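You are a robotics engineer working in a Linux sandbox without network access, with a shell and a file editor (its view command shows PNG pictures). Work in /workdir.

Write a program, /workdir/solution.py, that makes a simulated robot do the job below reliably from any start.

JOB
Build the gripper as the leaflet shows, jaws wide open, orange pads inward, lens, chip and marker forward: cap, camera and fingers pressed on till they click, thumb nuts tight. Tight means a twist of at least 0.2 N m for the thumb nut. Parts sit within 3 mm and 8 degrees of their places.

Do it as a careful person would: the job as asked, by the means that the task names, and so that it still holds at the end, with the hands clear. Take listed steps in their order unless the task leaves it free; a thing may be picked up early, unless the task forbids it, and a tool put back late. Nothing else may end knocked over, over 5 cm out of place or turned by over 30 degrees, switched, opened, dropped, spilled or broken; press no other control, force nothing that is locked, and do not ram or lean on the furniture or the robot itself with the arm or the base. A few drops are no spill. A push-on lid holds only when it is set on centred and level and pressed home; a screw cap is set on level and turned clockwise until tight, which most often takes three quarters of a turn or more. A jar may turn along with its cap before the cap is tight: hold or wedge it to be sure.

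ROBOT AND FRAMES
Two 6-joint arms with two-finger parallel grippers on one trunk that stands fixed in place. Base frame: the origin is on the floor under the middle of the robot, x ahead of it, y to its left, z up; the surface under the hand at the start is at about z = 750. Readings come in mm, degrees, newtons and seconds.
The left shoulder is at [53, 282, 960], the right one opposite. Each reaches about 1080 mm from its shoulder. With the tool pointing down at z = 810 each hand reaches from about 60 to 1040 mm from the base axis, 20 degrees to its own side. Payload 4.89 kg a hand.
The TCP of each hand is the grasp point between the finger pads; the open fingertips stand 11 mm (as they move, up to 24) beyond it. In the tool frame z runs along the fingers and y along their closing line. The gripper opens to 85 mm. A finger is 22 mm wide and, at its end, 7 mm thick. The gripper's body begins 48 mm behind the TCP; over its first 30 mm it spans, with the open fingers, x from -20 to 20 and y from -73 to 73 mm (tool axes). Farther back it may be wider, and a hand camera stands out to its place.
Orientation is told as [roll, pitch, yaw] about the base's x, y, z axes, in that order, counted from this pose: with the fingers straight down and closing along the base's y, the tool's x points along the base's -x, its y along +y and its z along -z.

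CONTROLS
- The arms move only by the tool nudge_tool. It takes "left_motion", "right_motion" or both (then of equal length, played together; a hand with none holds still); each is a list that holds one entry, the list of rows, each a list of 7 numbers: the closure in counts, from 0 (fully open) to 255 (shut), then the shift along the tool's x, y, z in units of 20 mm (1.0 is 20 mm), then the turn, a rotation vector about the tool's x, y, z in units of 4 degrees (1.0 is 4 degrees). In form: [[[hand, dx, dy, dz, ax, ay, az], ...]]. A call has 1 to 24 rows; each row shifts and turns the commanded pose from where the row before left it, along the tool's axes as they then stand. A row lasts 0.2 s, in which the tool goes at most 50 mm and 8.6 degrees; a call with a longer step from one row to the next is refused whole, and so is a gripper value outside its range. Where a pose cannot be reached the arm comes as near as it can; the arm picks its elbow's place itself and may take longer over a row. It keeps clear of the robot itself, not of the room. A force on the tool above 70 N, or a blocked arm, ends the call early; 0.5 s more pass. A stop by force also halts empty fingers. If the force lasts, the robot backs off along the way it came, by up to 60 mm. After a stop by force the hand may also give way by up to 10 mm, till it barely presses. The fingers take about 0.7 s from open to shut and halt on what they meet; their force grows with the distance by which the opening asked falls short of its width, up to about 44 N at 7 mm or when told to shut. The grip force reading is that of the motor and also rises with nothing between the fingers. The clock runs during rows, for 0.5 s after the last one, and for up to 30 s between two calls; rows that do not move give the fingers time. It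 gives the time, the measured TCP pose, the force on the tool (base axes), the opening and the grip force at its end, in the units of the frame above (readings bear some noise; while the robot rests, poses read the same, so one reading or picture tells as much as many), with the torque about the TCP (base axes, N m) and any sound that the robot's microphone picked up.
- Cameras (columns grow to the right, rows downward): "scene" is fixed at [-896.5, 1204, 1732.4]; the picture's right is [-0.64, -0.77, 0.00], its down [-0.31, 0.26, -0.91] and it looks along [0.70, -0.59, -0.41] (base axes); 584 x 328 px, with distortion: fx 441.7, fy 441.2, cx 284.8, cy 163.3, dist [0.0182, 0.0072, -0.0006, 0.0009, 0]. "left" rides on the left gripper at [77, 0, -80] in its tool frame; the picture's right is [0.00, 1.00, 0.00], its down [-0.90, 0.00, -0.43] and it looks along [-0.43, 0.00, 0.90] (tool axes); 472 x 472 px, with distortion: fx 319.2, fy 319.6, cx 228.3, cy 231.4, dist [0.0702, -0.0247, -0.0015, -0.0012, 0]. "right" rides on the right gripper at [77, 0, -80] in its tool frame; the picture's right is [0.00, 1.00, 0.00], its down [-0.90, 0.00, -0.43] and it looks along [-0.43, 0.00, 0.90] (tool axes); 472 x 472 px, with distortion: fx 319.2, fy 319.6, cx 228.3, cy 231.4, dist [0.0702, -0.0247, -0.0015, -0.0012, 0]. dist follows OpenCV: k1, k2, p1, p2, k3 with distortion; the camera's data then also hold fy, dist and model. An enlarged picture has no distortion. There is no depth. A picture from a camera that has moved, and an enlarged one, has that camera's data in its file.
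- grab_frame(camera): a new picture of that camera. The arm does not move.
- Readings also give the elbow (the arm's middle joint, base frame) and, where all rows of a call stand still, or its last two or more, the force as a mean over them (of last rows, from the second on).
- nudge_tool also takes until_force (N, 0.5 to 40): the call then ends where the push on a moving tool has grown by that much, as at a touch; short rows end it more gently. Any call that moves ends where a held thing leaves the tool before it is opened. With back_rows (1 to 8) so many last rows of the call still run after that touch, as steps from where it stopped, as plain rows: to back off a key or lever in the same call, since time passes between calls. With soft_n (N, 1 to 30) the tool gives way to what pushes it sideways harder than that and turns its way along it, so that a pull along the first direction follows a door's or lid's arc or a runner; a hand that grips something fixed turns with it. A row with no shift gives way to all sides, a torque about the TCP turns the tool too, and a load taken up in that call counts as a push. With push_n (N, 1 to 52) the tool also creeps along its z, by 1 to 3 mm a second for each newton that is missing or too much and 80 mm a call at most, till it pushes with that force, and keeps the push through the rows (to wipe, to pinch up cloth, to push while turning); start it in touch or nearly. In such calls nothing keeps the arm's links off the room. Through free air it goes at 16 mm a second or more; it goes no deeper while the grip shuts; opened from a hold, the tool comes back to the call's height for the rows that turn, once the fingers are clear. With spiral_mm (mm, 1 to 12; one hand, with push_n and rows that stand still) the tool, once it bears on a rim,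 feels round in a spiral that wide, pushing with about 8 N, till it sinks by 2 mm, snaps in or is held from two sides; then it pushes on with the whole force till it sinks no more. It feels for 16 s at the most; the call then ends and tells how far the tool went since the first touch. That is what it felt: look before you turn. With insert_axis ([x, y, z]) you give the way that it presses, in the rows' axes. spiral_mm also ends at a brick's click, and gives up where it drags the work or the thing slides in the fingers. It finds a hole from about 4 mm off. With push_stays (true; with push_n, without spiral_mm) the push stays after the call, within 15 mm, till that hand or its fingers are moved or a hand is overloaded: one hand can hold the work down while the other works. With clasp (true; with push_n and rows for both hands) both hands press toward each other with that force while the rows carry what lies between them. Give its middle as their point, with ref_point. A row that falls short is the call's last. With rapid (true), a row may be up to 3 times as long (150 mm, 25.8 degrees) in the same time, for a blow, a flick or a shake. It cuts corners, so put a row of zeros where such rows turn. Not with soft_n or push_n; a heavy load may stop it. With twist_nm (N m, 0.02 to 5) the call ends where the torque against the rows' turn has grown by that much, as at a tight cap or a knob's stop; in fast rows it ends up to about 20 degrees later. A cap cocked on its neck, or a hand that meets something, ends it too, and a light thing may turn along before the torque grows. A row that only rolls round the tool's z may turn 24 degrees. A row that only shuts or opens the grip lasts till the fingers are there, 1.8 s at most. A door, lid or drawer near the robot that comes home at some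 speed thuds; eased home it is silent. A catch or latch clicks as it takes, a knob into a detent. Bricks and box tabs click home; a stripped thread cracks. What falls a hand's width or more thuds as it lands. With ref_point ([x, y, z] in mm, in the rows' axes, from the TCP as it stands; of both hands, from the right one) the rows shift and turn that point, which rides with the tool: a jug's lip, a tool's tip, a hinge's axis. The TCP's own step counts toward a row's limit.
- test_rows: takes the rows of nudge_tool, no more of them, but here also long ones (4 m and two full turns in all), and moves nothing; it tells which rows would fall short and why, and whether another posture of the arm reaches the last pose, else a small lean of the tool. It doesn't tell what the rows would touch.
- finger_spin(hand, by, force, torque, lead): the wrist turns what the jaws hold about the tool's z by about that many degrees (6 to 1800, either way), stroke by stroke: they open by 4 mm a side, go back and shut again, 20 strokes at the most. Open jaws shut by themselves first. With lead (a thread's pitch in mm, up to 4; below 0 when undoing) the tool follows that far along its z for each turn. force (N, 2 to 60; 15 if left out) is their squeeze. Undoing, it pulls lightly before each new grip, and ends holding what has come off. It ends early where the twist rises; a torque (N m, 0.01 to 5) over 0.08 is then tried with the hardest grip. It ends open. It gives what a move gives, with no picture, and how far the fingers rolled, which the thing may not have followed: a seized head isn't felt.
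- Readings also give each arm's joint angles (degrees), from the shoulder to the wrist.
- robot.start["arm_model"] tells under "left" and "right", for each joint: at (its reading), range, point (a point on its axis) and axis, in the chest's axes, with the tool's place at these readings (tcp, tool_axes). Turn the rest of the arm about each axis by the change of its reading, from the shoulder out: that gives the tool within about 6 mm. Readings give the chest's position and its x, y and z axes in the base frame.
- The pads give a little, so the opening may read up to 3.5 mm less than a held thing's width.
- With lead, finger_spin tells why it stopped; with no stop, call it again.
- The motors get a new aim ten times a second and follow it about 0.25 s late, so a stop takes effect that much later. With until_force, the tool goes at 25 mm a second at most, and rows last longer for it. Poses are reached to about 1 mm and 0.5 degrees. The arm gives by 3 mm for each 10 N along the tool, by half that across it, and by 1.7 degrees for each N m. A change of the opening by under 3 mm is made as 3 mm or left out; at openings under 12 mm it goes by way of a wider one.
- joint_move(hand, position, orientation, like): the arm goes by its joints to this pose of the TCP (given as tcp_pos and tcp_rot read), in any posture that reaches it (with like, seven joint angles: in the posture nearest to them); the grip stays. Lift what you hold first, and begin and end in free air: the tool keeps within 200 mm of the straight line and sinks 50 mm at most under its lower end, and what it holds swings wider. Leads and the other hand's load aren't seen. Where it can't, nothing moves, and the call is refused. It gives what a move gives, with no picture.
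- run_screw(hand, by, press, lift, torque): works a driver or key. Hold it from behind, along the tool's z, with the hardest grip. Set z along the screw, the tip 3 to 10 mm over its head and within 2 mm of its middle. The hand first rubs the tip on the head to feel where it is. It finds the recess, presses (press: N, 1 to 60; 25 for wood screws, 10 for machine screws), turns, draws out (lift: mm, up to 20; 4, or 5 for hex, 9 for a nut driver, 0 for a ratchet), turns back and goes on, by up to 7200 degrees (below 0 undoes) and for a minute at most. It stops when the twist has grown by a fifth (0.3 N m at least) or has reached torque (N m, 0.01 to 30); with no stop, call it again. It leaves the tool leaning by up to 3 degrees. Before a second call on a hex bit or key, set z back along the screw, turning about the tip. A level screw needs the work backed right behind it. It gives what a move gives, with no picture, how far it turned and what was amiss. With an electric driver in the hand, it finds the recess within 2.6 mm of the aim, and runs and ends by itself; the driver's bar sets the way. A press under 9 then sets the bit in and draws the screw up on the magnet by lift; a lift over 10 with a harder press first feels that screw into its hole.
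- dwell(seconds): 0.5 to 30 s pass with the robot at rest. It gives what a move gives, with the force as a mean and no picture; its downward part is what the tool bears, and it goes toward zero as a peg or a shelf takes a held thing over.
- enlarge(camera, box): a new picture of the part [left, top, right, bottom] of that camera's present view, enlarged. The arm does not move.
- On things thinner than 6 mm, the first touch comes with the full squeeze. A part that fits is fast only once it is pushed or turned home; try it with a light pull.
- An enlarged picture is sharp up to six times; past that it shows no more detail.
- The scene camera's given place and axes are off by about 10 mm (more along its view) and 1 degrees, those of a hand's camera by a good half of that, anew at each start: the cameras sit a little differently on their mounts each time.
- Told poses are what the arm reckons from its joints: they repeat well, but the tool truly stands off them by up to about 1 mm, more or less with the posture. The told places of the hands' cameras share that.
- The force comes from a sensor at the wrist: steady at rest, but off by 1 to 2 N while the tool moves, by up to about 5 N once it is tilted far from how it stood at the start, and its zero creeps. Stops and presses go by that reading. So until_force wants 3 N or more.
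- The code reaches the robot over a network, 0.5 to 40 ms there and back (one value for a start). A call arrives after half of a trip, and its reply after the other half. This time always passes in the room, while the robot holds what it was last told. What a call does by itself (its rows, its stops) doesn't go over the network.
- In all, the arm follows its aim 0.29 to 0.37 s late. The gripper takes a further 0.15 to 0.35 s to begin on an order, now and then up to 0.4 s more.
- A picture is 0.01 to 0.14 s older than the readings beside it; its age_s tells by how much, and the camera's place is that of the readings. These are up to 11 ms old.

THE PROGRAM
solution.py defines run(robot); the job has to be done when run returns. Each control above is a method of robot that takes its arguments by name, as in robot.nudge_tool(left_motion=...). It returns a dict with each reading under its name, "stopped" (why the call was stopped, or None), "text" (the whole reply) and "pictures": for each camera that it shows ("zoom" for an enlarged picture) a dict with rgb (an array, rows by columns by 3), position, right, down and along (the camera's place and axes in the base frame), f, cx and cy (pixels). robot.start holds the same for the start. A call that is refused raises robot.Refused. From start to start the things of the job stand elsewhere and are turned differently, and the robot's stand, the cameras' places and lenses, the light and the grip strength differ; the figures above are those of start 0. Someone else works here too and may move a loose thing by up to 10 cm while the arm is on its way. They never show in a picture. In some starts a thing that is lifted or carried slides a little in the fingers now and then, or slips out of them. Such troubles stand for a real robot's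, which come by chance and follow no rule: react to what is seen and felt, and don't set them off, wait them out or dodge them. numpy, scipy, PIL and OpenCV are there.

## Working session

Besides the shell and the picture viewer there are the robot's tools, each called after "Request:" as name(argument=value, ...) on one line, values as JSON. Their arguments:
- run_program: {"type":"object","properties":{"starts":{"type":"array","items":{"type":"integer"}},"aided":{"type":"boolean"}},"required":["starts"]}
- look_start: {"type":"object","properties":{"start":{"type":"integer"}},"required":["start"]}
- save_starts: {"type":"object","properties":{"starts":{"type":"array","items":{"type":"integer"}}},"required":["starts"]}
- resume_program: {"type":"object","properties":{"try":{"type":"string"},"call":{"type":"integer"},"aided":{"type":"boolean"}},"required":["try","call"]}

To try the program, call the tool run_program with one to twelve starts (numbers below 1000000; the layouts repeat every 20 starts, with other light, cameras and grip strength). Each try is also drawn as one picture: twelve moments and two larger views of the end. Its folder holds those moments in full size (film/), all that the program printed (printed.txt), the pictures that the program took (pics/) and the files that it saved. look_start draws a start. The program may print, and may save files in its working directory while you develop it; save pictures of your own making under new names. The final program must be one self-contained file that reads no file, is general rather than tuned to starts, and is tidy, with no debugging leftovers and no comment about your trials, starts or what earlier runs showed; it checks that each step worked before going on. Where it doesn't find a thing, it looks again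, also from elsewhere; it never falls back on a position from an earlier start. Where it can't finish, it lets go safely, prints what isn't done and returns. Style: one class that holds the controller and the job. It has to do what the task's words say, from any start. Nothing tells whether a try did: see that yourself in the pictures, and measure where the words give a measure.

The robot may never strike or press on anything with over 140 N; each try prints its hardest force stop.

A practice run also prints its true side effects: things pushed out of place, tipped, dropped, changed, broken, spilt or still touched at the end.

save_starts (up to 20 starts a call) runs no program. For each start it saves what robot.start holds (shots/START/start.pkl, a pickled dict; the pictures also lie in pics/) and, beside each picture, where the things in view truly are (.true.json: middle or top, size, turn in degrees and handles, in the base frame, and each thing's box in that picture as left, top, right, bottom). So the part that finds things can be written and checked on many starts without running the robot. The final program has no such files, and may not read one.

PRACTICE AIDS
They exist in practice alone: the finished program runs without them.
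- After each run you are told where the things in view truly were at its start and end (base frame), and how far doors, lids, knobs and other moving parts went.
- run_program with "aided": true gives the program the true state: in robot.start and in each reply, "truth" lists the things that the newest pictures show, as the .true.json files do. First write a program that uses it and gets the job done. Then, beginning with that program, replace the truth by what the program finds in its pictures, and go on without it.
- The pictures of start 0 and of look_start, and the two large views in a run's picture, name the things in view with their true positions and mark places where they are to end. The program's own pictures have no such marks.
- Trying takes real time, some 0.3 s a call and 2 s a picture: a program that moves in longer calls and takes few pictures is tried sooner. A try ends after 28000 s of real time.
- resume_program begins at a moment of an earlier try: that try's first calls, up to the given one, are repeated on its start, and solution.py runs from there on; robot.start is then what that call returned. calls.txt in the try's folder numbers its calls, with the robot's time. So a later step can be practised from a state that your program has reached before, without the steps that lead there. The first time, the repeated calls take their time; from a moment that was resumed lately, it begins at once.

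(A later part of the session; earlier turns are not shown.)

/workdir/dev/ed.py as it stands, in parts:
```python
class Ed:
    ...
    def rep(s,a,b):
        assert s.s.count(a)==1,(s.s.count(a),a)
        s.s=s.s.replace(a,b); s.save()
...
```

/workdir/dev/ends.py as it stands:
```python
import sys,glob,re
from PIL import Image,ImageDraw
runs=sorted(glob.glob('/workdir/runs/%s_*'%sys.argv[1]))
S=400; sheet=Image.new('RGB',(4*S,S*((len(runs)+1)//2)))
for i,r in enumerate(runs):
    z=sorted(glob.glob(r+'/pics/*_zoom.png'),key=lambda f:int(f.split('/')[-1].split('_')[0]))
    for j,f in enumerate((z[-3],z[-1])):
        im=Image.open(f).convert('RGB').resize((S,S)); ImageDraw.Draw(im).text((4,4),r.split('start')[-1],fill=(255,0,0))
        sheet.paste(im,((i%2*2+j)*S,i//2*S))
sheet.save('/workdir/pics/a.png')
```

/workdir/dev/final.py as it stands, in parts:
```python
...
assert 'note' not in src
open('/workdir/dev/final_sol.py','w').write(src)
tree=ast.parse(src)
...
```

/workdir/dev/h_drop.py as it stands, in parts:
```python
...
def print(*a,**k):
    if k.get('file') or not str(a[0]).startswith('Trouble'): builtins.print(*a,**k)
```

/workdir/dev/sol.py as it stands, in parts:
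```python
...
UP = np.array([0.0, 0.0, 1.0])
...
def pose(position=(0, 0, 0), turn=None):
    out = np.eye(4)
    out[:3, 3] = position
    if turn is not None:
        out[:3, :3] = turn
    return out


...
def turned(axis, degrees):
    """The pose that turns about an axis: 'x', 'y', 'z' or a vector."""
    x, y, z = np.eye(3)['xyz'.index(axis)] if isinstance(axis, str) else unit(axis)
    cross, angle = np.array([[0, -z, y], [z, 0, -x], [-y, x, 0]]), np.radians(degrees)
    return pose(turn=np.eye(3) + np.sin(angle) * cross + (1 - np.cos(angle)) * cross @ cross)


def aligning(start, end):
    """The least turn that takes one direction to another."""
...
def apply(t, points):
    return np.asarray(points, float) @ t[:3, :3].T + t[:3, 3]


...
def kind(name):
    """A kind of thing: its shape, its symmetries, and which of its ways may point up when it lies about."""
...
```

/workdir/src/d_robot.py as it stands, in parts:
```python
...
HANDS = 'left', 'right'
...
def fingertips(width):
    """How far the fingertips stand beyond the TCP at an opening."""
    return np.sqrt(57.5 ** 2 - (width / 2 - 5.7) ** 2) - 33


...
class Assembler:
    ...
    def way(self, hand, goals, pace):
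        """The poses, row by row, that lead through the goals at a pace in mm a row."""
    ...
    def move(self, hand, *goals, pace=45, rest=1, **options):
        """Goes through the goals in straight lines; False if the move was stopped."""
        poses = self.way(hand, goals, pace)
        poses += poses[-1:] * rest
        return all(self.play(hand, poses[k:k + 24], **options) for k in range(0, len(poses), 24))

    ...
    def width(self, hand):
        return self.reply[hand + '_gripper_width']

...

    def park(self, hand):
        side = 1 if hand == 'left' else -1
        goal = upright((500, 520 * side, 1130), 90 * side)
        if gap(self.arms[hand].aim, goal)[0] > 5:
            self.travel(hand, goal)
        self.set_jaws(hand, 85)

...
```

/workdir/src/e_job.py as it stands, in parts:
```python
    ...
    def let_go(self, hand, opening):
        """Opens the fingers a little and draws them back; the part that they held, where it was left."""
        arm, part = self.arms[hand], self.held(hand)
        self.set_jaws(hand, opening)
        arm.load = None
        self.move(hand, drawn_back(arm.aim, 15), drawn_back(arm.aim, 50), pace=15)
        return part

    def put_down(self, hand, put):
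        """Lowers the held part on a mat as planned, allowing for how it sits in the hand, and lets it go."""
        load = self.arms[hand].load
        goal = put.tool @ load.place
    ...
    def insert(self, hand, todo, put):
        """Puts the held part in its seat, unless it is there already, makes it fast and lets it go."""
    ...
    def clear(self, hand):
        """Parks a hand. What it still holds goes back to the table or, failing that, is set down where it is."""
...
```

```bash
cd /workdir && cp dev/final_v2.py solution.py; cat $(ls -d runs/035*)/x.txt | cut -c1-1500
```

```text
START {'stopped': None, 'text': "clock: 456.6\nleft_tcp_pos: [488.8, 186.6, 839.6]\nleft_tcp_rot: [0.7, 58.3, -134.4]\nleft_ft_force: [-0.7, 2.0, -3.2]\nleft_moment: [0.1, -0.24, -0.31]\nleft_gripper_width: 85.1\nleft_finger_force: 0.1\nleft_joint angles: [36.8, 33.2, 0.0, 128.5, 175.1, 147.4, -105.3]\nleft_elbow: [242.0, 274.9, 1315.9]\nleft hand out of reach, approached as far as the arm can: row 2 (row 2: the arm would meet the robot's body; short by 34.0 mm and 0.0 degrees)\nright_tcp_pos: [500.3, -520.7, 1131.0]\nright_tcp_rot: [0.1, -0.1, -90.2]\nright_ft_force: [-0.5, -0.9, 0.1]\nright_moment: [0.11, -0.08, 0.01]\nright_gripper_width: 85.1\nright_finger_force: 0.1\nright_joint angles: [-30.1, -8.3, 0.0, 99.4, 91.3, 90.0, 60.0]\nright_elbow: [10.0, -383.1, 1380.8]\nleft joints allow a turn about the tool's z of: [0.0, -140.0]\nchest position: [0.1, 0.2, 960.0]\nchest axes: [[1.0, 0.0, -0.0001], [0.0, 1.0, 0.0], [0.0001, 0.0, 1.0]]", 'clock': 456.6, 'left_tcp_pos': [488.8, 186.6, 839.6], 'left_tcp_rot': [0.7, 58.3, -134.4], 'left_ft_force': [-0.7, 2.0, -3.2], 'left_moment': [0.1, -0.24, -0.31], 'left_gripper_width': 85.1, 'left_finger_force': 0.1, 'left_joint angles': [36.8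, 33.2, 0.0, 128.5, 175.1, 147.4, -105.3], 'left_elbow': [242.0, 274.9, 1315.9], 'left hand out of reach, approached as far as the arm can': "row 2 (row 2: the arm would meet the robot's body; short by 34.0 mm and 0.0 degrees)", 'right_tcp_pos': [500.3, -520.7, 1131.0], 'right_tcp_rot': [0.1, -0.1, -90
has model True {'at': [-12.83, -12.95, 0.0, 106.95, 93.98, 89.98, -12.73], 'range': [[-170.0, 170.0], [-95.0, 112.0], [0.0, 0.0], [2.0, 164.0], [-66.0, 273.0], [-170.0, 170.0], [-175.0, 175.0]], 'point': [[60.0, 420.0, 0.0], [90.6, 285.4, 0.0], [90.6, 285.4, 0.0], [-31.3, 392.0, 414.2], [350.0, 478.9, 386.8], [378.2, 355.0, 386.8], [475.7, 377.2, 286.8]], 'axis': [[0.0, 0.0, -1.0], [-0.222, 0.975, 0.0], [0.0, 0.0, 0.0], [-0.222, 0.975, 0.0], [0.222, -0.975, 0.0], [0.975, 0.222, -0.0004], [0.0003, 0.0004, 1.0]], 'slides': [False, False, False, False, False, False, False], 'tcp': [475.6, 377.1, 144.8], 'tool_axes': [[-1.0, -0.0018, 0.0003], [-0.0018, 1.0, -0.0004], [-0.0003, -0.0004, -1.0]]}
aim [[ 3.7000e-01  7.1000e-01  6.0000e-01  4.8862e+02]
 [ 3.7000e-01 -7.1000e-01  6.0000e-01  1.8592e+02]
 [ 8.5000e-01  1.0000e-02 -5.2000e-01  8.3941e+02]
 [ 0.0000e+00  0.0000e+00  0.0000e+00  1.0000e+00]] (np.float64(105.21937858773099), np.float64(191.54992333569714)) [ 60.1 420.2 960. ]
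up 5 -> left hand would fall short: row 1, 2, 3, 4, 5 (row 1: the arm would meet the robot's body; short by 19.0 mm and 0.0 degrees; no clear posture reaches the last pose from here; it does with the tool turned by [6.0, 6.0, 13.0] degrees about the base axes) ['stopped', 'text', 'left hand would fall short', 'truth', 'pictures']
back 3 -> left hand would fall short: row 1, 2, 3 (row 1: the arm would meet the robot's body; short by 17.0 mm and 0.0 degrees; another posture of the arm reaches the last pose) ['stopped', 'text', 'left hand would fall short', 'truth', 'pictures']
level 8 -> every row is in reach ['stopped', 'text', 'every row is in reach', 'truth', 'pictures']
level then up 13 -> every row is in reach ['stopped', 'text', 'every row is in reach', 'truth', 'pictures']
level while up 8 -> every row is in reach ['stopped', 'text', 'every row is in reach', 'truth', 'pictures']
out 5 -> every row is in reach ['stopped', 'text', 'every row is in reach', 'truth', 'pictures']
out and up 13 -> every row is in reach ['stopped', 'text', 'every row is in reach', 'truth', 'pictures']
JOINT clock: 462.1
left_tcp_pos: [499.8, 519.7, 1129.5]
left_tcp_rot: [-0.1, -0.1, 89.9]
left_ft_force: [0.1, -0.2, -0.2]
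left_moment: [0.05, 0.01, 0.0]
left_gripper_width: 85.1
left_finger_force: 0.0
left_joint angles: [-30.1, -8.4, 0.0, 99.7, 91.5, 90.0, 59.8]
left_elbow: [10.0, 382.9, 1379.8]
right_tcp_pos: [500.3, -520.6, 1131.0]
right_tcp_rot: [0.1, -0.1, -90.2]
right_ft_force: [-0.3, -0.8, -0.1]
right_moment: [0.11, -0.06, 0.01]
right_gripper_width: 85.1
right_finger_force: 0.1
right_joint angles: [-30.1, -8.3, 0.0, 99.4, 91.3, 90.0, 60.0]
right_elbow: [10.0, -383.1, 1380.8]
chest position: [0.1, 0.2, 960.0]
chest axes: [[1.0, 0.0001, 0.0], [-0.0001, 1.0, 0.0], [0.0, 0.0, 1.0]]
```

```bash
cd /workdir && cat > /tmp/e.py <<'EOF'
import sys; sys.path.insert(0,'/workdir/dev')
from ed import Ed
d=Ed('src/d_robot.py')
d.rep('''    def park(self, hand):
''','''    def straighten(self, hand):
        """Turns the tool upright about its fingertips, for one that leans far may stand in its own arm's way."""
        aim = self.arms[hand].aim
        tips = apply(aim, fingertips(self.width(hand)) * UP)
        self.move(hand, pose(tips) @ aligning(aim[:3, 2], -UP) @ pose(-tips) @ aim, pace=5, until_force=12)

    def park(self, hand):
''')
e=Ed('src/e_job.py')
e.rep('''        arm.load = None
        self.park(hand)
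''','''        arm.load = None
        try:
            self.park(hand)
        except RuntimeError:
            self.straighten(hand)
            self.park(hand)
''')
EOF
python3 /tmp/e.py; diff -r dev/src_v2 src; python3 dev/final.py; cat > dev/h_x.py <<'EOF'
def run(robot):
    st=dict(robot.start); st.update(robot.dwell(seconds=0.5)); st['pictures']={h:robot.grab_frame(camera=h)['pictures'][h] for h in HANDS}
    robot.start=st; A=Assembler(robot); Assembler.note=lambda *a,**k:None
    A.built['body']=Record(name='body',form=kind('body').form,place=pose((582,61,750))@turned('z',-141))
    _play=Assembler.play
    def play(s,hand,poses,**o):
        ok=_play(s,hand,poses,**o); r=s.reply
        print(hand[0],len(poses),ok,r['stopped'],r[hand+'_tcp_pos'],r[hand+'_tcp_rot'],'short' if 'out of reach' in r['text'] else ''); return ok
    Assembler.play=play
    for h in HANDS: A.clear(h)
EOF
python3 dev/build.py h_x
```

```text
diff -r dev/src_v2/d_robot.py src/d_robot.py
254a255,260
>     def straighten(self, hand):
>         """Turns the tool upright about its fingertips, for one that leans far may stand in its own arm's way."""
>         aim = self.arms[hand].aim
>         tips = apply(aim, fingertips(self.width(hand)) * UP)
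>         self.move(hand, pose(tips) @ aligning(aim[:3, 2], -UP) @ pose(-tips) @ aim, pace=5, until_force=12)
> 
diff -r dev/src_v2/e_job.py src/e_job.py
752c752,756
<         self.park(hand)
---
>         try:
>             self.park(hand)
>         except RuntimeError:
>             self.straighten(hand)
>             self.park(hand)
undefined set()
2090 lines; longest 132 ; over 130: 7 ; over 140: 0
```

Request:
resume_program(try="034_start2101", call=237, aided=true)

```text
start 2101: the program ran to its end; ended at 474 s after 10 calls; force stops 0; side effects: none; picture: runs/036_start2101/film.png
truly, at the start (base frame, mm): gripper body middle [584.0, 59.0, 789.0], turned -141.0 degrees; gear motor middle [476.0, 474.0, 772.0], turned -75.0 degrees; pinion gear middle [540.0, 386.0, 764.0], turned -97.0 degrees; gear rack middle [593.0, 382.0, 774.0], turned -89.0 degrees; guide roller middle [659.0, 470.0, 756.0], turned -83.0 degrees; cover strip middle [518.0, -192.0, 763.0], turned -90.0 degrees; rubber fingertip middle [488.0, -331.0, 774.0], turned -14.0 degrees; gear rack middle [596.0, 260.0, 774.0], turned -89.0 degrees; guide roller middle [535.0, 296.0, 764.0], turned 106.0 degrees; cover strip middle [576.0, -192.0, 763.0], turned -90.0 degrees; rubber fingertip middle [591.0, -339.0, 774.0], turned -35.0 degrees; marker tile middle [630.0, -310.0, 785.0], turned -90.0 degrees; driver card middle [688.0, -310.0, 785.0], turned -90.0 degrees; shaft cap middle [469.0, 420.0, 765.0], turned -23.0 degrees; thumb nut middle [684.0, 395.0, 765.0], turned 127.0 degrees; gripper finger middle [463.0, -120.0, 765.0], turned -27.0 degrees
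truly, at the end (base frame, mm): gripper body middle [584.0, 59.0, 789.0], turned -141.0 degrees; gear motor middle [582.0, 61.0, 794.0], turned -141.0 degrees; pinion gear middle [540.0, 386.0, 764.0], turned -97.0 degrees; gear rack middle [593.0, 382.0, 774.0], turned -89.0 degrees; cover strip middle [518.0, -192.0, 763.0], turned -90.0 degrees; rubber fingertip middle [488.0, -331.0, 774.0], turned -14.0 degrees; gear rack middle [596.0, 260.0, 774.0], turned -89.0 degrees; guide roller middle [533.0, 230.0, 764.0], turned 169.0 degrees; cover strip middle [576.0, -192.0, 763.0], turned -90.0 degrees; rubber fingertip middle [591.0, -339.0, 774.0], turned -35.0 degrees; marker tile middle [630.0, -310.0, 785.0], turned -90.0 degrees; driver card middle [688.0, -310.0, 785.0], turned -90.0 degrees; shaft cap middle [469.0, 420.0, 765.0], turned -23.0 degrees; thumb nut middle [684.0, 395.0, 765.0], turned 127.0 degrees; gripper finger middle [463.0, -120.0, 765.0], turned -27.0 degrees; thumb nut middle [689.0, 210.0, 765.0], turned -146.0 degrees
l 5 True None [488.7, 186.6, 839.5] [0.7, 58.4, -134.4] 
l 5 False None [487.7, 185.6, 840.4] [0.7, 58.4, -134.4] short
l 24 False None [487.8, 185.6, 840.4] [0.7, 58.4, -134.4] short
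l 9 True None [494.8, 192.6, 845.6] [0.0, 0.0, -134.6] 
l 24 True None [499.9, 384.3, 1129.5] [0.0, 0.3, -2.7] 
l 13 True None [501.1, 520.1, 1130.1] [0.2, 0.1, 89.9] 
r 5 True None [500.2, -520.6, 1131.1] [0.1, -0.1, -90.2]
```

```bash
cd /workdir && python3 dev/final.py install; cp solution.py dev/final_v3.py; diff dev/final_v2.py solution.py; md5sum solution.py; python3 dev/ends.py 034
```

```text
undefined set()
2090 lines; longest 132 ; over 130: 7 ; over 140: 0
1268a1269,1274
>     def straighten(self, hand):
>         """Turns the tool upright about its fingertips, for one that leans far may stand in its own arm's way."""
>         aim = self.arms[hand].aim
>         tips = apply(aim, fingertips(self.width(hand)) * UP)
>         self.move(hand, pose(tips) @ aligning(aim[:3, 2], -UP) @ pose(-tips) @ aim, pace=5, until_force=12)
> 
2031c2037,2041
<         self.park(hand)
---
>         try:
>             self.park(hand)
>         except RuntimeError:
>             self.straighten(hand)
>             self.park(hand)
c33bb90a815047b8facda57c5b8c0849  solution.py
```

View /workdir/pics/a.png

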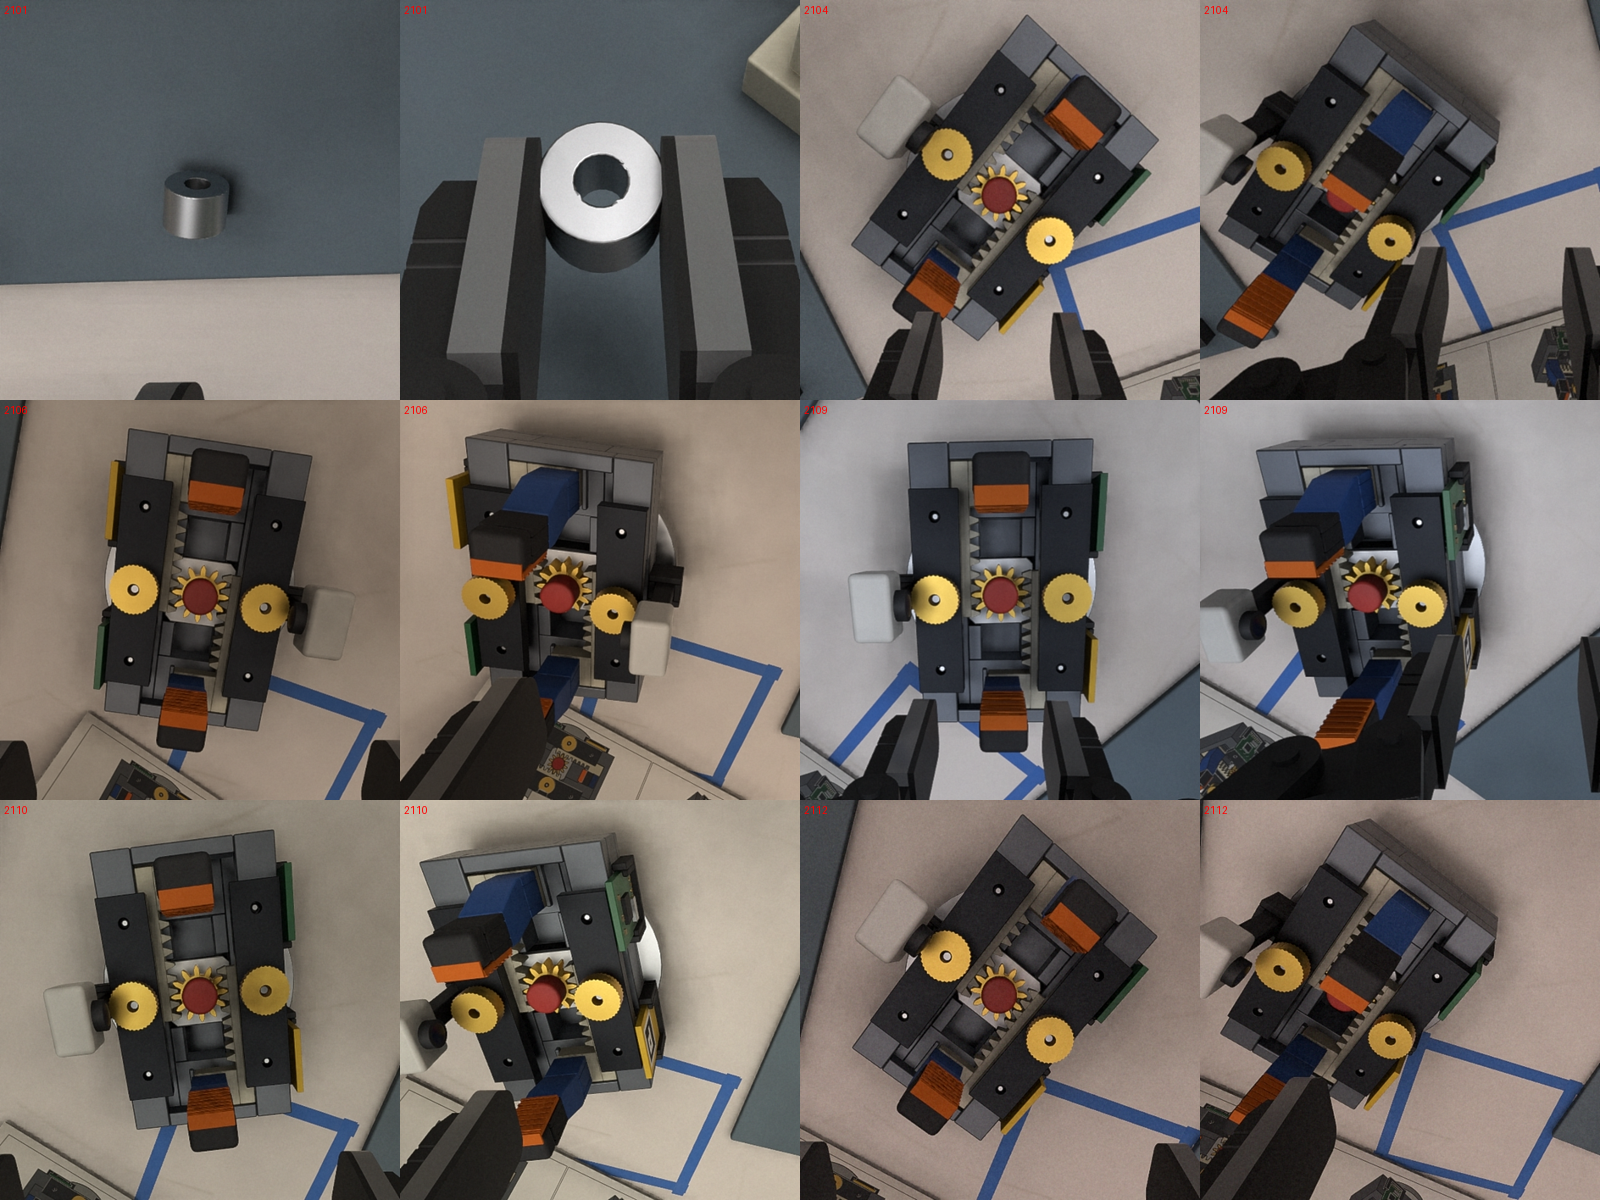

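Request:
run_program(starts=[2113,2114,2116,2117,2118,2119])

```text
start 2113: the program ran to its end; ended at 1410 s after 841 calls; force stops 0; side effects: none; picture: runs/037_start2113/film.png
truly, at the start (base frame, mm): gripper body middle [555.0, -35.0, 789.0], turned -169.0 degrees; gear motor middle [525.0, 409.0, 780.0], turned 35.0 degrees; pinion gear middle [483.0, 282.0, 764.0], turned 117.0 degrees; gear rack middle [622.0, 414.0, 774.0], turned -61.0 degrees; guide roller middle [535.0, 340.0, 764.0], turned 114.0 degrees; cover strip middle [485.0, -261.0, 763.0], turned -81.0 degrees; rubber fingertip middle [733.0, -319.0, 766.0], turned 84.0 degrees; gear rack middle [540.0, 194.0, 774.0], turned 79.0 degrees; guide roller middle [485.0, 336.0, 764.0], turned 104.0 degrees; cover strip middle [564.0, -255.0, 763.0], turned -97.0 degrees; rubber fingertip middle [565.0, -358.0, 774.0], turned 89.0 degrees; marker tile middle [624.0, -357.0, 785.0], turned -91.0 degrees; driver card middle [683.0, -357.0, 785.0], turned -91.0 degrees; shaft cap middle [710.0, 334.0, 765.0], turned -38.0 degrees; thumb nut middle [684.0, 275.0, 765.0], turned -92.0 degrees; gripper finger middle [702.0, -419.0, 765.0], turned 104.0 degrees
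truly, at the end (base frame, mm): gripper body middle [555.0, -34.0, 789.0], turned -169.0 degrees; gear motor middle [555.0, -31.0, 794.0], turned -78.0 degrees; pinion gear middle [554.0, -31.0, 802.0], turned 12.0 degrees; gear rack middle [582.0, -16.0, 812.0], turned 11.0 degrees; cover strip middle [547.0, 4.0, 814.0], turned 11.0 degrees; rubber fingertip middle [607.0, -21.0, 876.0], turned 11.0 degrees; gear rack middle [526.0, -46.0, 812.0], turned -168.0 degrees; cover strip middle [561.0, -68.0, 814.0], turned -169.0 degrees; rubber fingertip middle [502.0, -41.0, 876.0], turned -169.0 degrees; marker tile middle [588.0, 31.0, 797.0], turned -168.0 degrees; driver card middle [500.0, 15.0, 797.0], turned -169.0 degrees; shaft cap middle [555.0, -31.0, 815.0], turned -112.0 degrees; thumb nut middle [547.0, 5.0, 826.0], turned -153.0 degrees; gripper finger middle [613.0, -20.0, 844.0], turned 11.0 degrees; thumb nut middle [562.0, -68.0, 826.0], turned 104.0 degrees; gripper finger middle [495.0, -43.0, 844.0], turned -168.0 degrees
The gripper is built.

start 2114: the program ran to its end; ended at 2504 s after 1377 calls; force stops 0; side effects: none; picture: runs/037_start2114/film.png
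truly, at the start (base frame, mm): gripper body middle [474.0, -80.0, 789.0], turned -34.0 degrees; gear motor middle [434.0, 289.0, 780.0], turned -31.0 degrees; gear rack middle [551.0, 259.0, 774.0], turned 42.0 degrees; guide roller middle [629.0, 199.0, 764.0], turned -105.0 degrees; cover strip middle [432.0, -485.0, 763.0], turned 163.0 degrees; rubber fingertip middle [520.0, -506.0, 774.0], turned 78.0 degrees; gear rack middle [528.0, 133.0, 774.0], turned 173.0 degrees; guide roller middle [640.0, 274.0, 764.0], turned 149.0 degrees; cover strip middle [526.0, -342.0, 763.0], turned -90.0 degrees; rubber fingertip middle [472.0, -402.0, 774.0], turned 170.0 degrees; marker tile middle [580.0, -460.0, 785.0], turned -90.0 degrees; driver card middle [638.0, -460.0, 785.0], turned -90.0 degrees; shaft cap middle [442.0, 62.0, 762.0], turned -51.0 degrees; thumb nut middle [605.0, 159.0, 765.0], turned 27.0 degrees; gripper finger middle [416.0, -404.0, 767.0], turned 132.0 degrees; thumb nut middle [662.0, 100.0, 765.0], turned 44.0 degrees
truly, at the end (base frame, mm): gripper body middle [474.0, -80.0, 789.0], turned -35.0 degrees; gear motor middle [472.0, -82.0, 794.0], turned -125.0 degrees; pinion gear middle [472.0, -82.0, 802.0], turned -121.0 degrees; gear rack middle [503.0, -91.0, 812.0], turned -34.0 degrees; cover strip middle [494.0, -52.0, 814.0], turned 146.0 degrees; rubber fingertip middle [428.0, -52.0, 876.0], turned 145.0 degrees; gear rack middle [442.0, -73.0, 812.0], turned 145.0 degrees; cover strip middle [452.0, -112.0, 814.0], turned -35.0 degrees; rubber fingertip middle [517.0, -112.0, 876.0], turned -34.0 degrees; marker tile middle [404.0, -102.0, 797.0], turned -34.0 degrees; driver card middle [478.0, -154.0, 797.0], turned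 -35.0 degrees; shaft cap middle [472.0, -82.0, 815.0], turned -69.0 degrees; thumb nut middle [494.0, -52.0, 826.0], turned -66.0 degrees; gripper finger middle [423.0, -48.0, 844.0], turned 145.0 degrees; thumb nut middle [452.0, -112.0, 826.0], turned -43.0 degrees; gripper finger middle [522.0, -116.0, 844.0], turned -34.0 degrees
truly, parts that move: table scale tare button slides from 0 (shut) to 2 (open) mm: -0 at the start, -0 to -0 on the way, -0 at the end; test lamp switch turns from -7 (shut) to 7 (open) degrees: 7 at the start, 7 to 7 on the way, 7 at the end
Trouble with the right finger: the finger was stopped or lost on its way: stopped in row 8 (right hand): the held thing left the tool; the commanded pose is now the measured one
Trouble with the right fingertip: the right fingertip does not sit right
Trouble with the right fingertip: a tip is no longer where it was
Trouble with the right fingertip: no tip is in sight
Trouble with the right fingertip: no tip is in sight
Trouble with the right fingertip: no tip is in sight
Trouble with the right fingertip: no tip is in sight
Trouble with the right fingertip: no tip is in sight
The gripper is built.

start 2116: the program ran to its end; ended at 1548 s after 976 calls; force stops 0; side effects: none; picture: runs/037_start2116/film.png
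truly, at the start (base frame, mm): gripper body middle [598.0, 18.0, 789.0], turned 17.0 degrees; gear motor middle [546.0, 401.0, 780.0], turned -119.0 degrees; pinion gear middle [539.0, 303.0, 764.0], turned -85.0 degrees; gear rack middle [669.0, 330.0, 774.0], turned 80.0 degrees; guide roller middle [620.0, 413.0, 760.0], turned -161.0 degrees; cover strip middle [526.0, -400.0, 762.0], turned -74.0 degrees; rubber fingertip middle [494.0, -176.0, 761.0], turned 110.0 degrees; gear rack middle [634.0, 220.0, 774.0], turned -99.0 degrees; guide roller middle [626.0, 354.0, 764.0], turned -158.0 degrees; cover strip middle [626.0, -242.0, 763.0], turned -90.0 degrees; rubber fingertip middle [709.0, -384.0, 774.0], turned 178.0 degrees; marker tile middle [680.0, -360.0, 785.0], turned -90.0 degrees; driver card middle [738.0, -360.0, 785.0], turned -90.0 degrees; shaft cap middle [761.0, 178.0, 760.0], turned -101.0 degrees; thumb nut middle [734.0, 381.0, 765.0], turned 39.0 degrees; gripper finger middle [518.0, -277.0, 765.0], turned -163.0 degrees
truly, at the end (base frame, mm): gripper body middle [597.0, 18.0, 789.0], turned 16.0 degrees; gear motor middle [598.0, 16.0, 794.0], turned -164.0 degrees; pinion gear middle [598.0, 16.0, 802.0], turned -163.0 degrees; gear rack middle [571.0, -3.0, 812.0], turned -164.0 degrees; cover strip middle [587.0, 51.0, 814.0], turned 16.0 degrees; rubber fingertip middle [649.0, 30.0, 876.0], turned 17.0 degrees; gear rack middle [624.0, 33.0, 812.0], turned 16.0 degrees; cover strip middle [608.0, -20.0, 814.0], turned -164.0 degrees; rubber fingertip middle [546.0, 0.0, 876.0], turned -164.0 degrees; marker tile middle [570.0, -50.0, 797.0], turned 16.0 degrees; driver card middle [657.0, -26.0, 797.0], turned 16.0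 degrees; shaft cap middle [598.0, 16.0, 815.0], turned 47.0 degrees; thumb nut middle [587.0, 51.0, 826.0], turned -16.0 degrees; gripper finger middle [655.0, 32.0, 844.0], turned 17.0 degrees; thumb nut middle [608.0, -20.0, 826.0], turned -171.0 degrees; gripper finger middle [540.0, -2.0, 844.0], turned -164.0 degrees
Trouble with the driver card: the card was stopped or lost on its way: stopped in row 7 (right hand): the held thing left the tool; the commanded pose is now the measured one
Trouble with the marker tile: the tile was stopped or lost on its way: stopped in row 1 (right hand): the held thing left the tool; the commanded pose is now the measured one
The gripper is built.

start 2117: the program ran to its end; ended at 1249 s after 786 calls; force stops 0; side effects: none; picture: runs/037_start2117/film.png
truly, at the start (base frame, mm): gripper body middle [492.0, -55.0, 789.0], turned 9.0 degrees; gear motor middle [459.0, 365.0, 778.0], turned 94.0 degrees; pinion gear middle [500.0, 270.0, 764.0], turned 170.0 degrees; gear rack middle [558.0, 304.0, 774.0], turned -86.0 degrees; guide roller middle [612.0, 264.0, 764.0], turned 118.0 degrees; cover strip middle [435.0, -320.0, 763.0], turned 116.0 degrees; rubber fingertip middle [683.0, -325.0, 766.0], turned 0.0 degrees; gear rack middle [451.0, 136.0, 774.0], turned -96.0 degrees; guide roller middle [450.0, 281.0, 764.0], turned -76.0 degrees; cover strip middle [526.0, -292.0, 763.0], turned -90.0 degrees; rubber fingertip middle [516.0, -429.0, 774.0], turned 170.0 degrees; marker tile middle [580.0, -410.0, 785.0], turned -90.0 degrees; driver card middle [638.0, -410.0, 785.0], turned -90.0 degrees; shaft cap middle [631.0, 107.0, 757.0], turned 116.0 degrees; thumb nut middle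 [643.0, 373.0, 761.0], turned 38.0 degrees; gripper finger middle [433.0, -451.0, 769.0], turned -107.0 degrees
truly, at the end (base frame, mm): gripper body middle [493.0, -55.0, 789.0], turned 9.0 degrees; gear motor middle [493.0, -57.0, 794.0], turned 9.0 degrees; pinion gear middle [493.0, -57.0, 802.0], turned 101.0 degrees; gear rack middle [464.0, -72.0, 812.0], turned -171.0 degrees; cover strip middle [499.0, -94.0, 814.0], turned -171.0 degrees; rubber fingertip middle [545.0, -49.0, 876.0], turned 8.0 degrees; gear rack middle [521.0, -43.0, 812.0], turned 9.0 degrees; cover strip middle [488.0, -21.0, 814.0], turned 9.0 degrees; rubber fingertip middle [440.0, -65.0, 876.0], turned -171.0 degrees; marker tile middle [458.0, -119.0, 797.0], turned 9.0 degrees; driver card middle [546.0, -106.0, 797.0], turned 9.0 degrees; shaft cap middle [493.0, -57.0, 815.0], turned 123.0 degrees; thumb nut middle [487.0, -21.0, 826.0], turned -103.0 degrees; gripper finger middle [551.0, -48.0, 844.0], turned 8.0 degrees; thumb nut middle [499.0, -94.0, 826.0], turned -137.0 degrees; gripper finger middle [433.0, -67.0, 844.0], turned -171.0 degrees
The gripper is built.

start 2118: the program ran to its end; ended at 1438 s after 874 calls; force stops 0; side effects: none; picture: runs/037_start2118/film.png
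truly, at the start (base frame, mm): gripper body middle [475.0, -102.0, 789.0], turned 89.0 degrees; gear motor middle [425.0, 307.0, 780.0], turned -115.0 degrees; pinion gear middle [388.0, 198.0, 764.0], turned -133.0 degrees; gear rack middle [613.0, 230.0, 774.0], turned 167.0 degrees; guide roller middle [521.0, 203.0, 764.0], turned 141.0 degrees; cover strip middle [398.0, -271.0, 763.0], turned -51.0 degrees; rubber fingertip middle [514.0, -306.0, 774.0], turned -158.0 degrees; gear rack middle [432.0, 113.0, 774.0], turned 161.0 degrees; guide roller middle [549.0, 321.0, 758.0], turned -177.0 degrees; cover strip middle [476.0, -427.0, 763.0], turned -101.0 degrees; rubber fingertip middle [575.0, -389.0, 774.0], turned -176.0 degrees; marker tile middle [520.0, -460.0, 785.0], turned -97.0 degrees; driver card middle [578.0, -467.0, 785.0], turned -97.0 degrees; shaft cap middle [597.0, 56.0, 757.0], turned 1.0 degrees; thumb nut middle [582.0, 170.0, 765.0], turned -90.0 degrees; gripper finger middle [633.0, -413.0, 763.0], turned -158.0 degrees
truly, at the end (base frame, mm): gripper body middle [475.0, -102.0, 789.0], turned 88.0 degrees; gear motor middle [477.0, -102.0, 794.0], turned -92.0 degrees; pinion gear middle [477.0, -102.0, 802.0], turned -89.0 degrees; gear rack middle [486.0, -132.0, 812.0], turned -91.0 degrees; cover strip middle [441.0, -101.0, 814.0], turned 88.0 degrees; rubber fingertip middle [479.0, -49.0, 876.0], turned 89.0 degrees; gear rack middle [469.0, -72.0, 812.0], turned 89.0 degrees; cover strip middle [514.0, -103.0, 814.0], turned 89.0 degrees; rubber fingertip middle [476.0, -156.0, 876.0], turned -91.0 degrees; marker tile middle [531.0, -148.0, 797.0], turned 88.0 degrees; driver card middle [535.0, -58.0, 797.0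], turned 89.0 degrees; shaft cap middle [477.0, -102.0, 815.0], turned 70.0 degrees; thumb nut middle [441.0, -101.0, 826.0], turned -141.0 degrees; gripper finger middle [479.0, -42.0, 844.0], turned 89.0 degrees; thumb nut middle [515.0, -103.0, 826.0], turned -130.0 degrees; gripper finger middle [476.0, -162.0, 844.0], turned -91.0 degrees
Trouble with the marker tile: the tile was stopped or lost on its way: stopped in row 7 (right hand): the held thing left the tool; the commanded pose is now the measured one
Trouble with the right finger: the right hand was stopped on its way: stopped in row 9 (right hand): the held thing left the tool; the commanded pose is now the measured one
The gripper is built.

start 2119: the program ran to its end; ended at 1473 s after 917 calls; force stops 0; side effects: none; picture: runs/037_start2119/film.png
truly, at the start (base frame, mm): gripper body middle [614.0, -65.0, 789.0], turned -151.0 degrees; gear motor middle [725.0, 378.0, 777.0], turned -126.0 degrees; pinion gear middle [558.0, 241.0, 764.0], turned 9.0 degrees; gear rack middle [588.0, 332.0, 774.0], turned 89.0 degrees; guide roller middle [645.0, 205.0, 764.0], turned -9.0 degrees; cover strip middle [522.0, -344.0, 761.0], turned -104.0 degrees; rubber fingertip middle [768.0, -427.0, 774.0], turned -168.0 degrees; gear rack middle [671.0, 100.0, 772.0], turned 139.0 degrees; guide roller middle [748.0, 259.0, 764.0], turned -1.0 degrees; cover strip middle [626.0, -292.0, 763.0], turned -90.0 degrees; rubber fingertip middle [602.0, -397.0, 774.0], turned 99.0 degrees; marker tile middle [680.0, -410.0, 785.0], turned -90.0 degrees; driver card middle [738.0, -410.0, 785.0], turned -90.0 degrees; shaft cap middle [801.0, 160.0, 760.0], turned 79.0 degrees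; thumb nut middle [742.0, 221.0, 765.0], turned -89.0 degrees; gripper finger middle [585.0, -491.0, 760.0], turned 9.0 degrees
truly, at the end (base frame, mm): gripper body middle [614.0, -65.0, 789.0], turned -151.0 degrees; gear motor middle [612.0, -63.0, 794.0], turned 119.0 degrees; pinion gear middle [613.0, -63.0, 802.0], turned -62.0 degrees; gear rack middle [591.0, -86.0, 812.0], turned -152.0 degrees; cover strip middle [595.0, -30.0, 814.0], turned -151.0 degrees; rubber fingertip middle [660.0, -37.0, 876.0], turned 29.0 degrees; gear rack middle [635.0, -40.0, 812.0], turned 29.0 degrees; cover strip middle [630.0, -96.0, 814.0], turned 29.0 degrees; rubber fingertip middle [566.0, -89.0, 876.0], turned -152.0 degrees; marker tile middle [627.0, 7.0, 797.0], turned -151.0 degrees; driver card middle [546.0, -35.0, 797.0], turned -152.0 degrees; shaft cap middle [612.0, -63.0, 815.0], turned -112.0 degrees; thumb nut middle [631.0, -95.0, 826.0], turned -133.0 degrees; gripper finger middle [560.0, -92.0, 844.0], turned -151.0 degrees; thumb nut middle [595.0, -31.0, 826.0], turned -175.0 degrees; gripper finger middle [666.0, -34.0, 844.0], turned 29.0 degrees
Trouble with the front rack: the left hand was stopped on its way: stopped in row 5 (left hand): the held thing left the tool; the commanded pose is now the measured one
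Trouble with the marker tile: the right hand was stopped on its way: stopped in row 10 (right hand): the held thing left the tool; the commanded pose is now the measured one
The gripper is built.
```

```bash
cd /workdir && md5sum solution.py dev/final_v3.py && wc -l solution.py && timeout 120 python3 dev/ends.py 037; ls -la pics/a.png
```

```text
c33bb90a815047b8facda57c5b8c0849  solution.py
c33bb90a815047b8facda57c5b8c0849  dev/final_v3.py
2090 solution.py
-rw-r--r-- 1 agent agent 2453612 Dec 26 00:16 pics/a.png
```

View /workdir/pics/a.png

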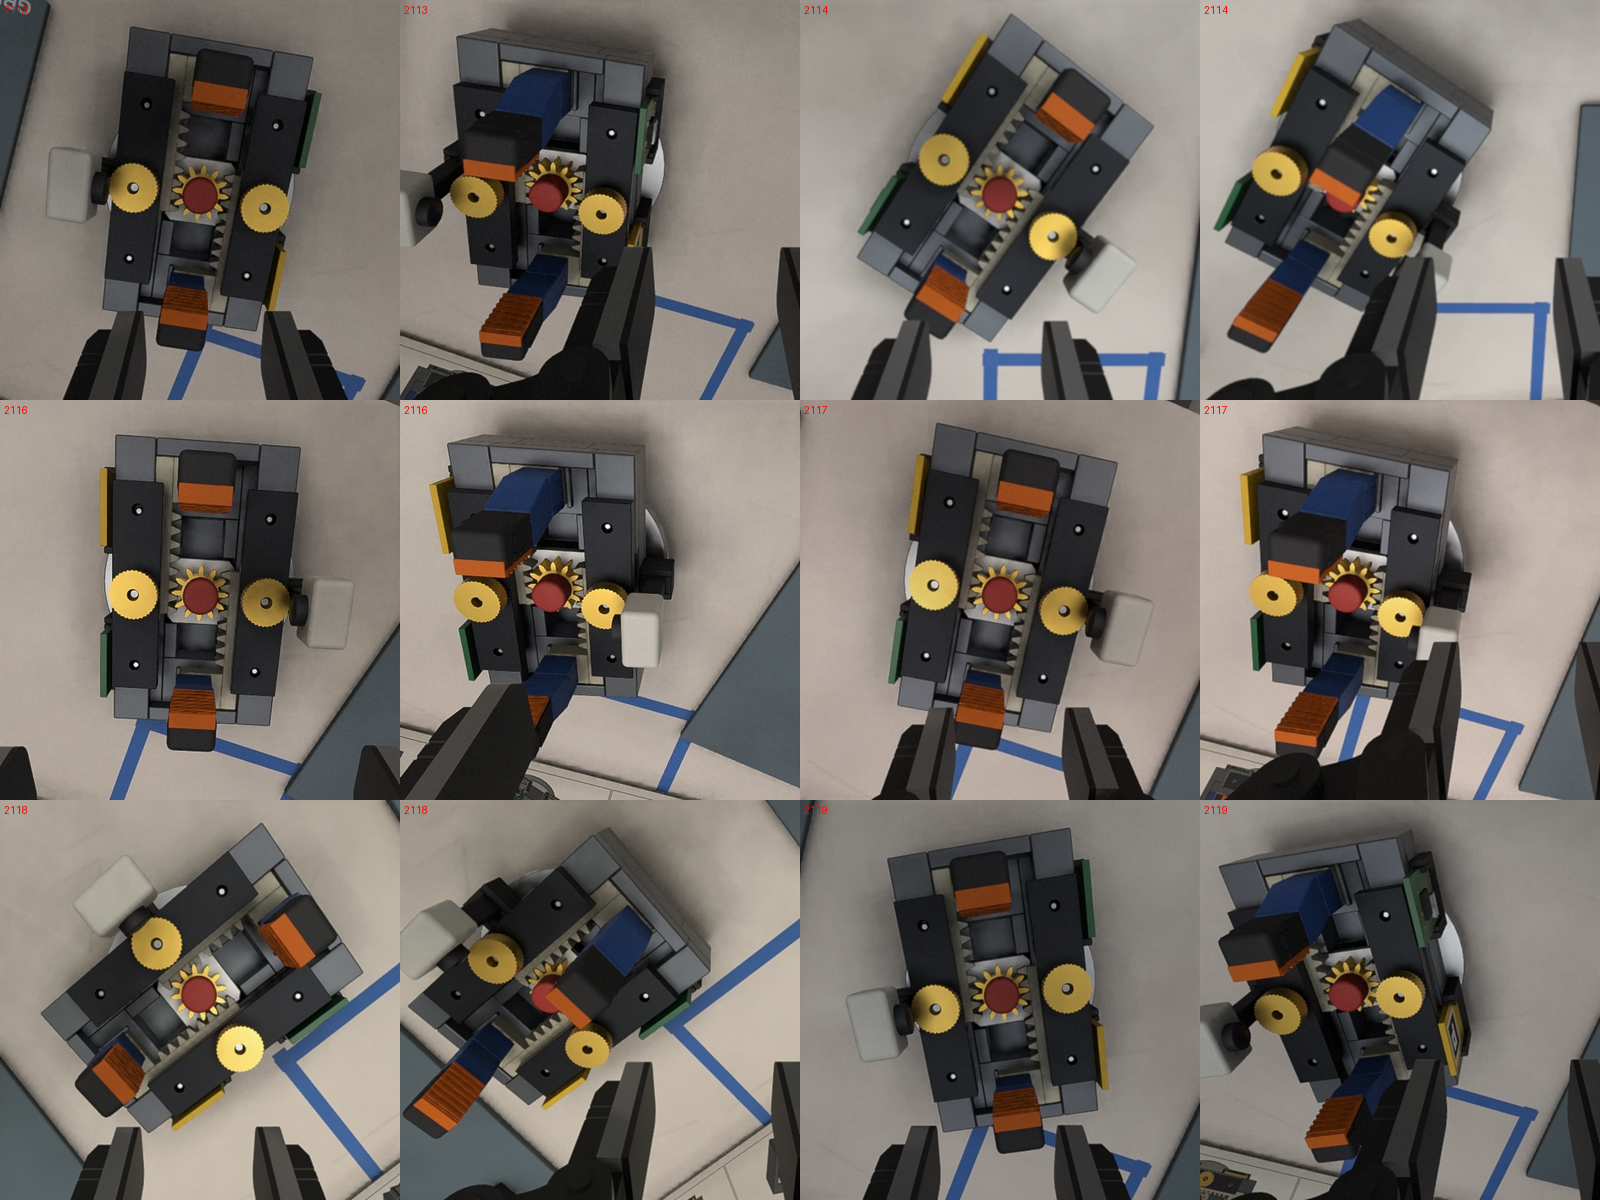

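```bash
cd /workdir && cat dev/ends.py; ls; ls -d */037* 2>/dev/null | head -20
```

```text
import sys,glob,re
from PIL import Image,ImageDraw
runs=sorted(glob.glob('/workdir/runs/%s_*'%sys.argv[1]))
S=400; sheet=Image.new('RGB',(4*S,S*((len(runs)+1)//2)))
for i,r in enumerate(runs):
    z=sorted(glob.glob(r+'/pics/*_zoom.png'),key=lambda f:int(f.split('/')[-1].split('_')[0]))
    for j,f in enumerate((z[-3],z[-1])):
        im=Image.open(f).convert('RGB').resize((S,S)); ImageDraw.Draw(im).text((4,4),r.split('start')[-1],fill=(255,0,0))
        sheet.paste(im,((i%2*2+j)*S,i//2*S))
sheet.save('/workdir/pics/a.png')
__pycache__
dev
old016
old018
pics
runs
shots
solution.py
src
start0
runs/037_start2113
runs/037_start2114
runs/037_start2116
runs/037_start2117
runs/037_start2118
runs/037_start2119
```

```bash
cd /workdir && for r in runs/037_*; do echo "== $r"; tail -n 25 $r/printed.txt | cut -c1-200; done; echo; python3 -m py_compile solution.py && echo compiled; grep -nE "open\(|pickle|truth|imwrite|\.save\(|^import|^from|^class |^def " solution.py | head -60
```

```text
== runs/037_start2113
The gripper is built.
== runs/037_start2114
Trouble with the right finger: the finger was stopped or lost on its way: stopped in row 8 (right hand): the held thing left the tool; the commanded pose is now the measured one
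Trouble with the right fingertip: the right fingertip does not sit right
Trouble with the right fingertip: a tip is no longer where it was
Trouble with the right fingertip: no tip is in sight
Trouble with the right fingertip: no tip is in sight
Trouble with the right fingertip: no tip is in sight
Trouble with the right fingertip: no tip is in sight
Trouble with the right fingertip: no tip is in sight
The gripper is built.
== runs/037_start2116
Trouble with the driver card: the card was stopped or lost on its way: stopped in row 7 (right hand): the held thing left the tool; the commanded pose is now the measured one
Trouble with the marker tile: the tile was stopped or lost on its way: stopped in row 1 (right hand): the held thing left the tool; the commanded pose is now the measured one
The gripper is built.
== runs/037_start2117
The gripper is built.
== runs/037_start2118
Trouble with the marker tile: the tile was stopped or lost on its way: stopped in row 7 (right hand): the held thing left the tool; the commanded pose is now the measured one
Trouble with the right finger: the right hand was stopped on its way: stopped in row 9 (right hand): the held thing left the tool; the commanded pose is now the measured one
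The gripper is built.
== runs/037_start2119
Trouble with the front rack: the left hand was stopped on its way: stopped in row 5 (left hand): the held thing left the tool; the commanded pose is now the measured one
Trouble with the marker tile: the right hand was stopped on its way: stopped in row 10 (right hand): the held thing left the tool; the commanded pose is now the measured one
The gripper is built.

compiled
8:from collections import Counter
9:from functools import lru_cache
10:from itertools import product
11:from types import SimpleNamespace as Record
13:import cv2
14:import numpy as np
15:from scipy.optimize import least_squares
16:from scipy.spatial import ConvexHull, cKDTree
17:from scipy.spatial.transform import Rotation
24:def pose(position=(0, 0, 0), turn=None):
32:def unit(v):
37:def dot(a, b):
41:def turned(axis, degrees):
48:def aligning(start, end):
57:def angle(a, b):
61:def inverse(t):
65:def apply(t, points):
69:def rotvec(t):
73:def nudged(t, step, about=None):
80:def change(start, end, point=(0, 0, 0)):
85:def gap(start, end, point=(0, 0, 0)):
91:def lifted(t, height):
97:def solid(corners, colour=None, bevel=0.0):
110:def prism(outline, z0, z1, colour=None, bevel=0.0, at=np.eye(4)):
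114:def box(x0, x1, y0, y1, z0, z1, colour=None, bevel=0.0, at=np.eye(4)):
118:def ring(radius, sides):
123:def rod(radius, z0, z1, colour=None, bevel=0.0, at=np.eye(4)):
127:def peg(radius, z0, z1, colour, at=np.eye(4)):
133:def shape(solids, holes=(), spacing=1.0):
146:def middle_of(thing):
151:def depths(form, points):
155:def distance(form, points):
160:def owner(form, points):
167:def edge_points(form):
196:def face_points(form):
213:def hides(form, points, eye):
227:def thinned(index, limit):
231:def edges_from(form, eye, limit):
249:def faces_from(form, eye, limit):
264:def body_shape():
283:def motor_shape():
289:def roller_shape():
293:def pinion_shape():
299:def rack_shape():
306:def cover_shape():
311:def cap_shape():
315:def nut_shape():
319:def camera_shape():
324:def plate(colour):
329:def tile_shape():
333:def card_shape():
337:def finger_shape():
343:def tip_shape():
349:def stand_shape():
354:def rails_shape():
359:def mat_shape():
364:def jaw_shape():
372:def palm_shape():
379:def turns(count, flips=False):
384:def leaning(*angles):
```

```bash
cd /workdir && grep -nE "def (tighten|screw|nut|.*nut.*)\(" solution.py; awk '/def tighten/,/^$/' solution.py | head -60
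```

```text
315:def nut_shape():
1944:    def tighten(self, hand):
    def tighten(self, hand):
        """Grips the nut hard and turns it on bit by bit; whether it has stood well over 0.2 N m."""
        slack, most = self.twist(hand, 0), 0
        self.set_jaws(hand, 0)
        for _ in range(20):
            if most < 0.35:
                most = max(most, self.twist(hand, 3) - slack)
        return most > 0.24
```

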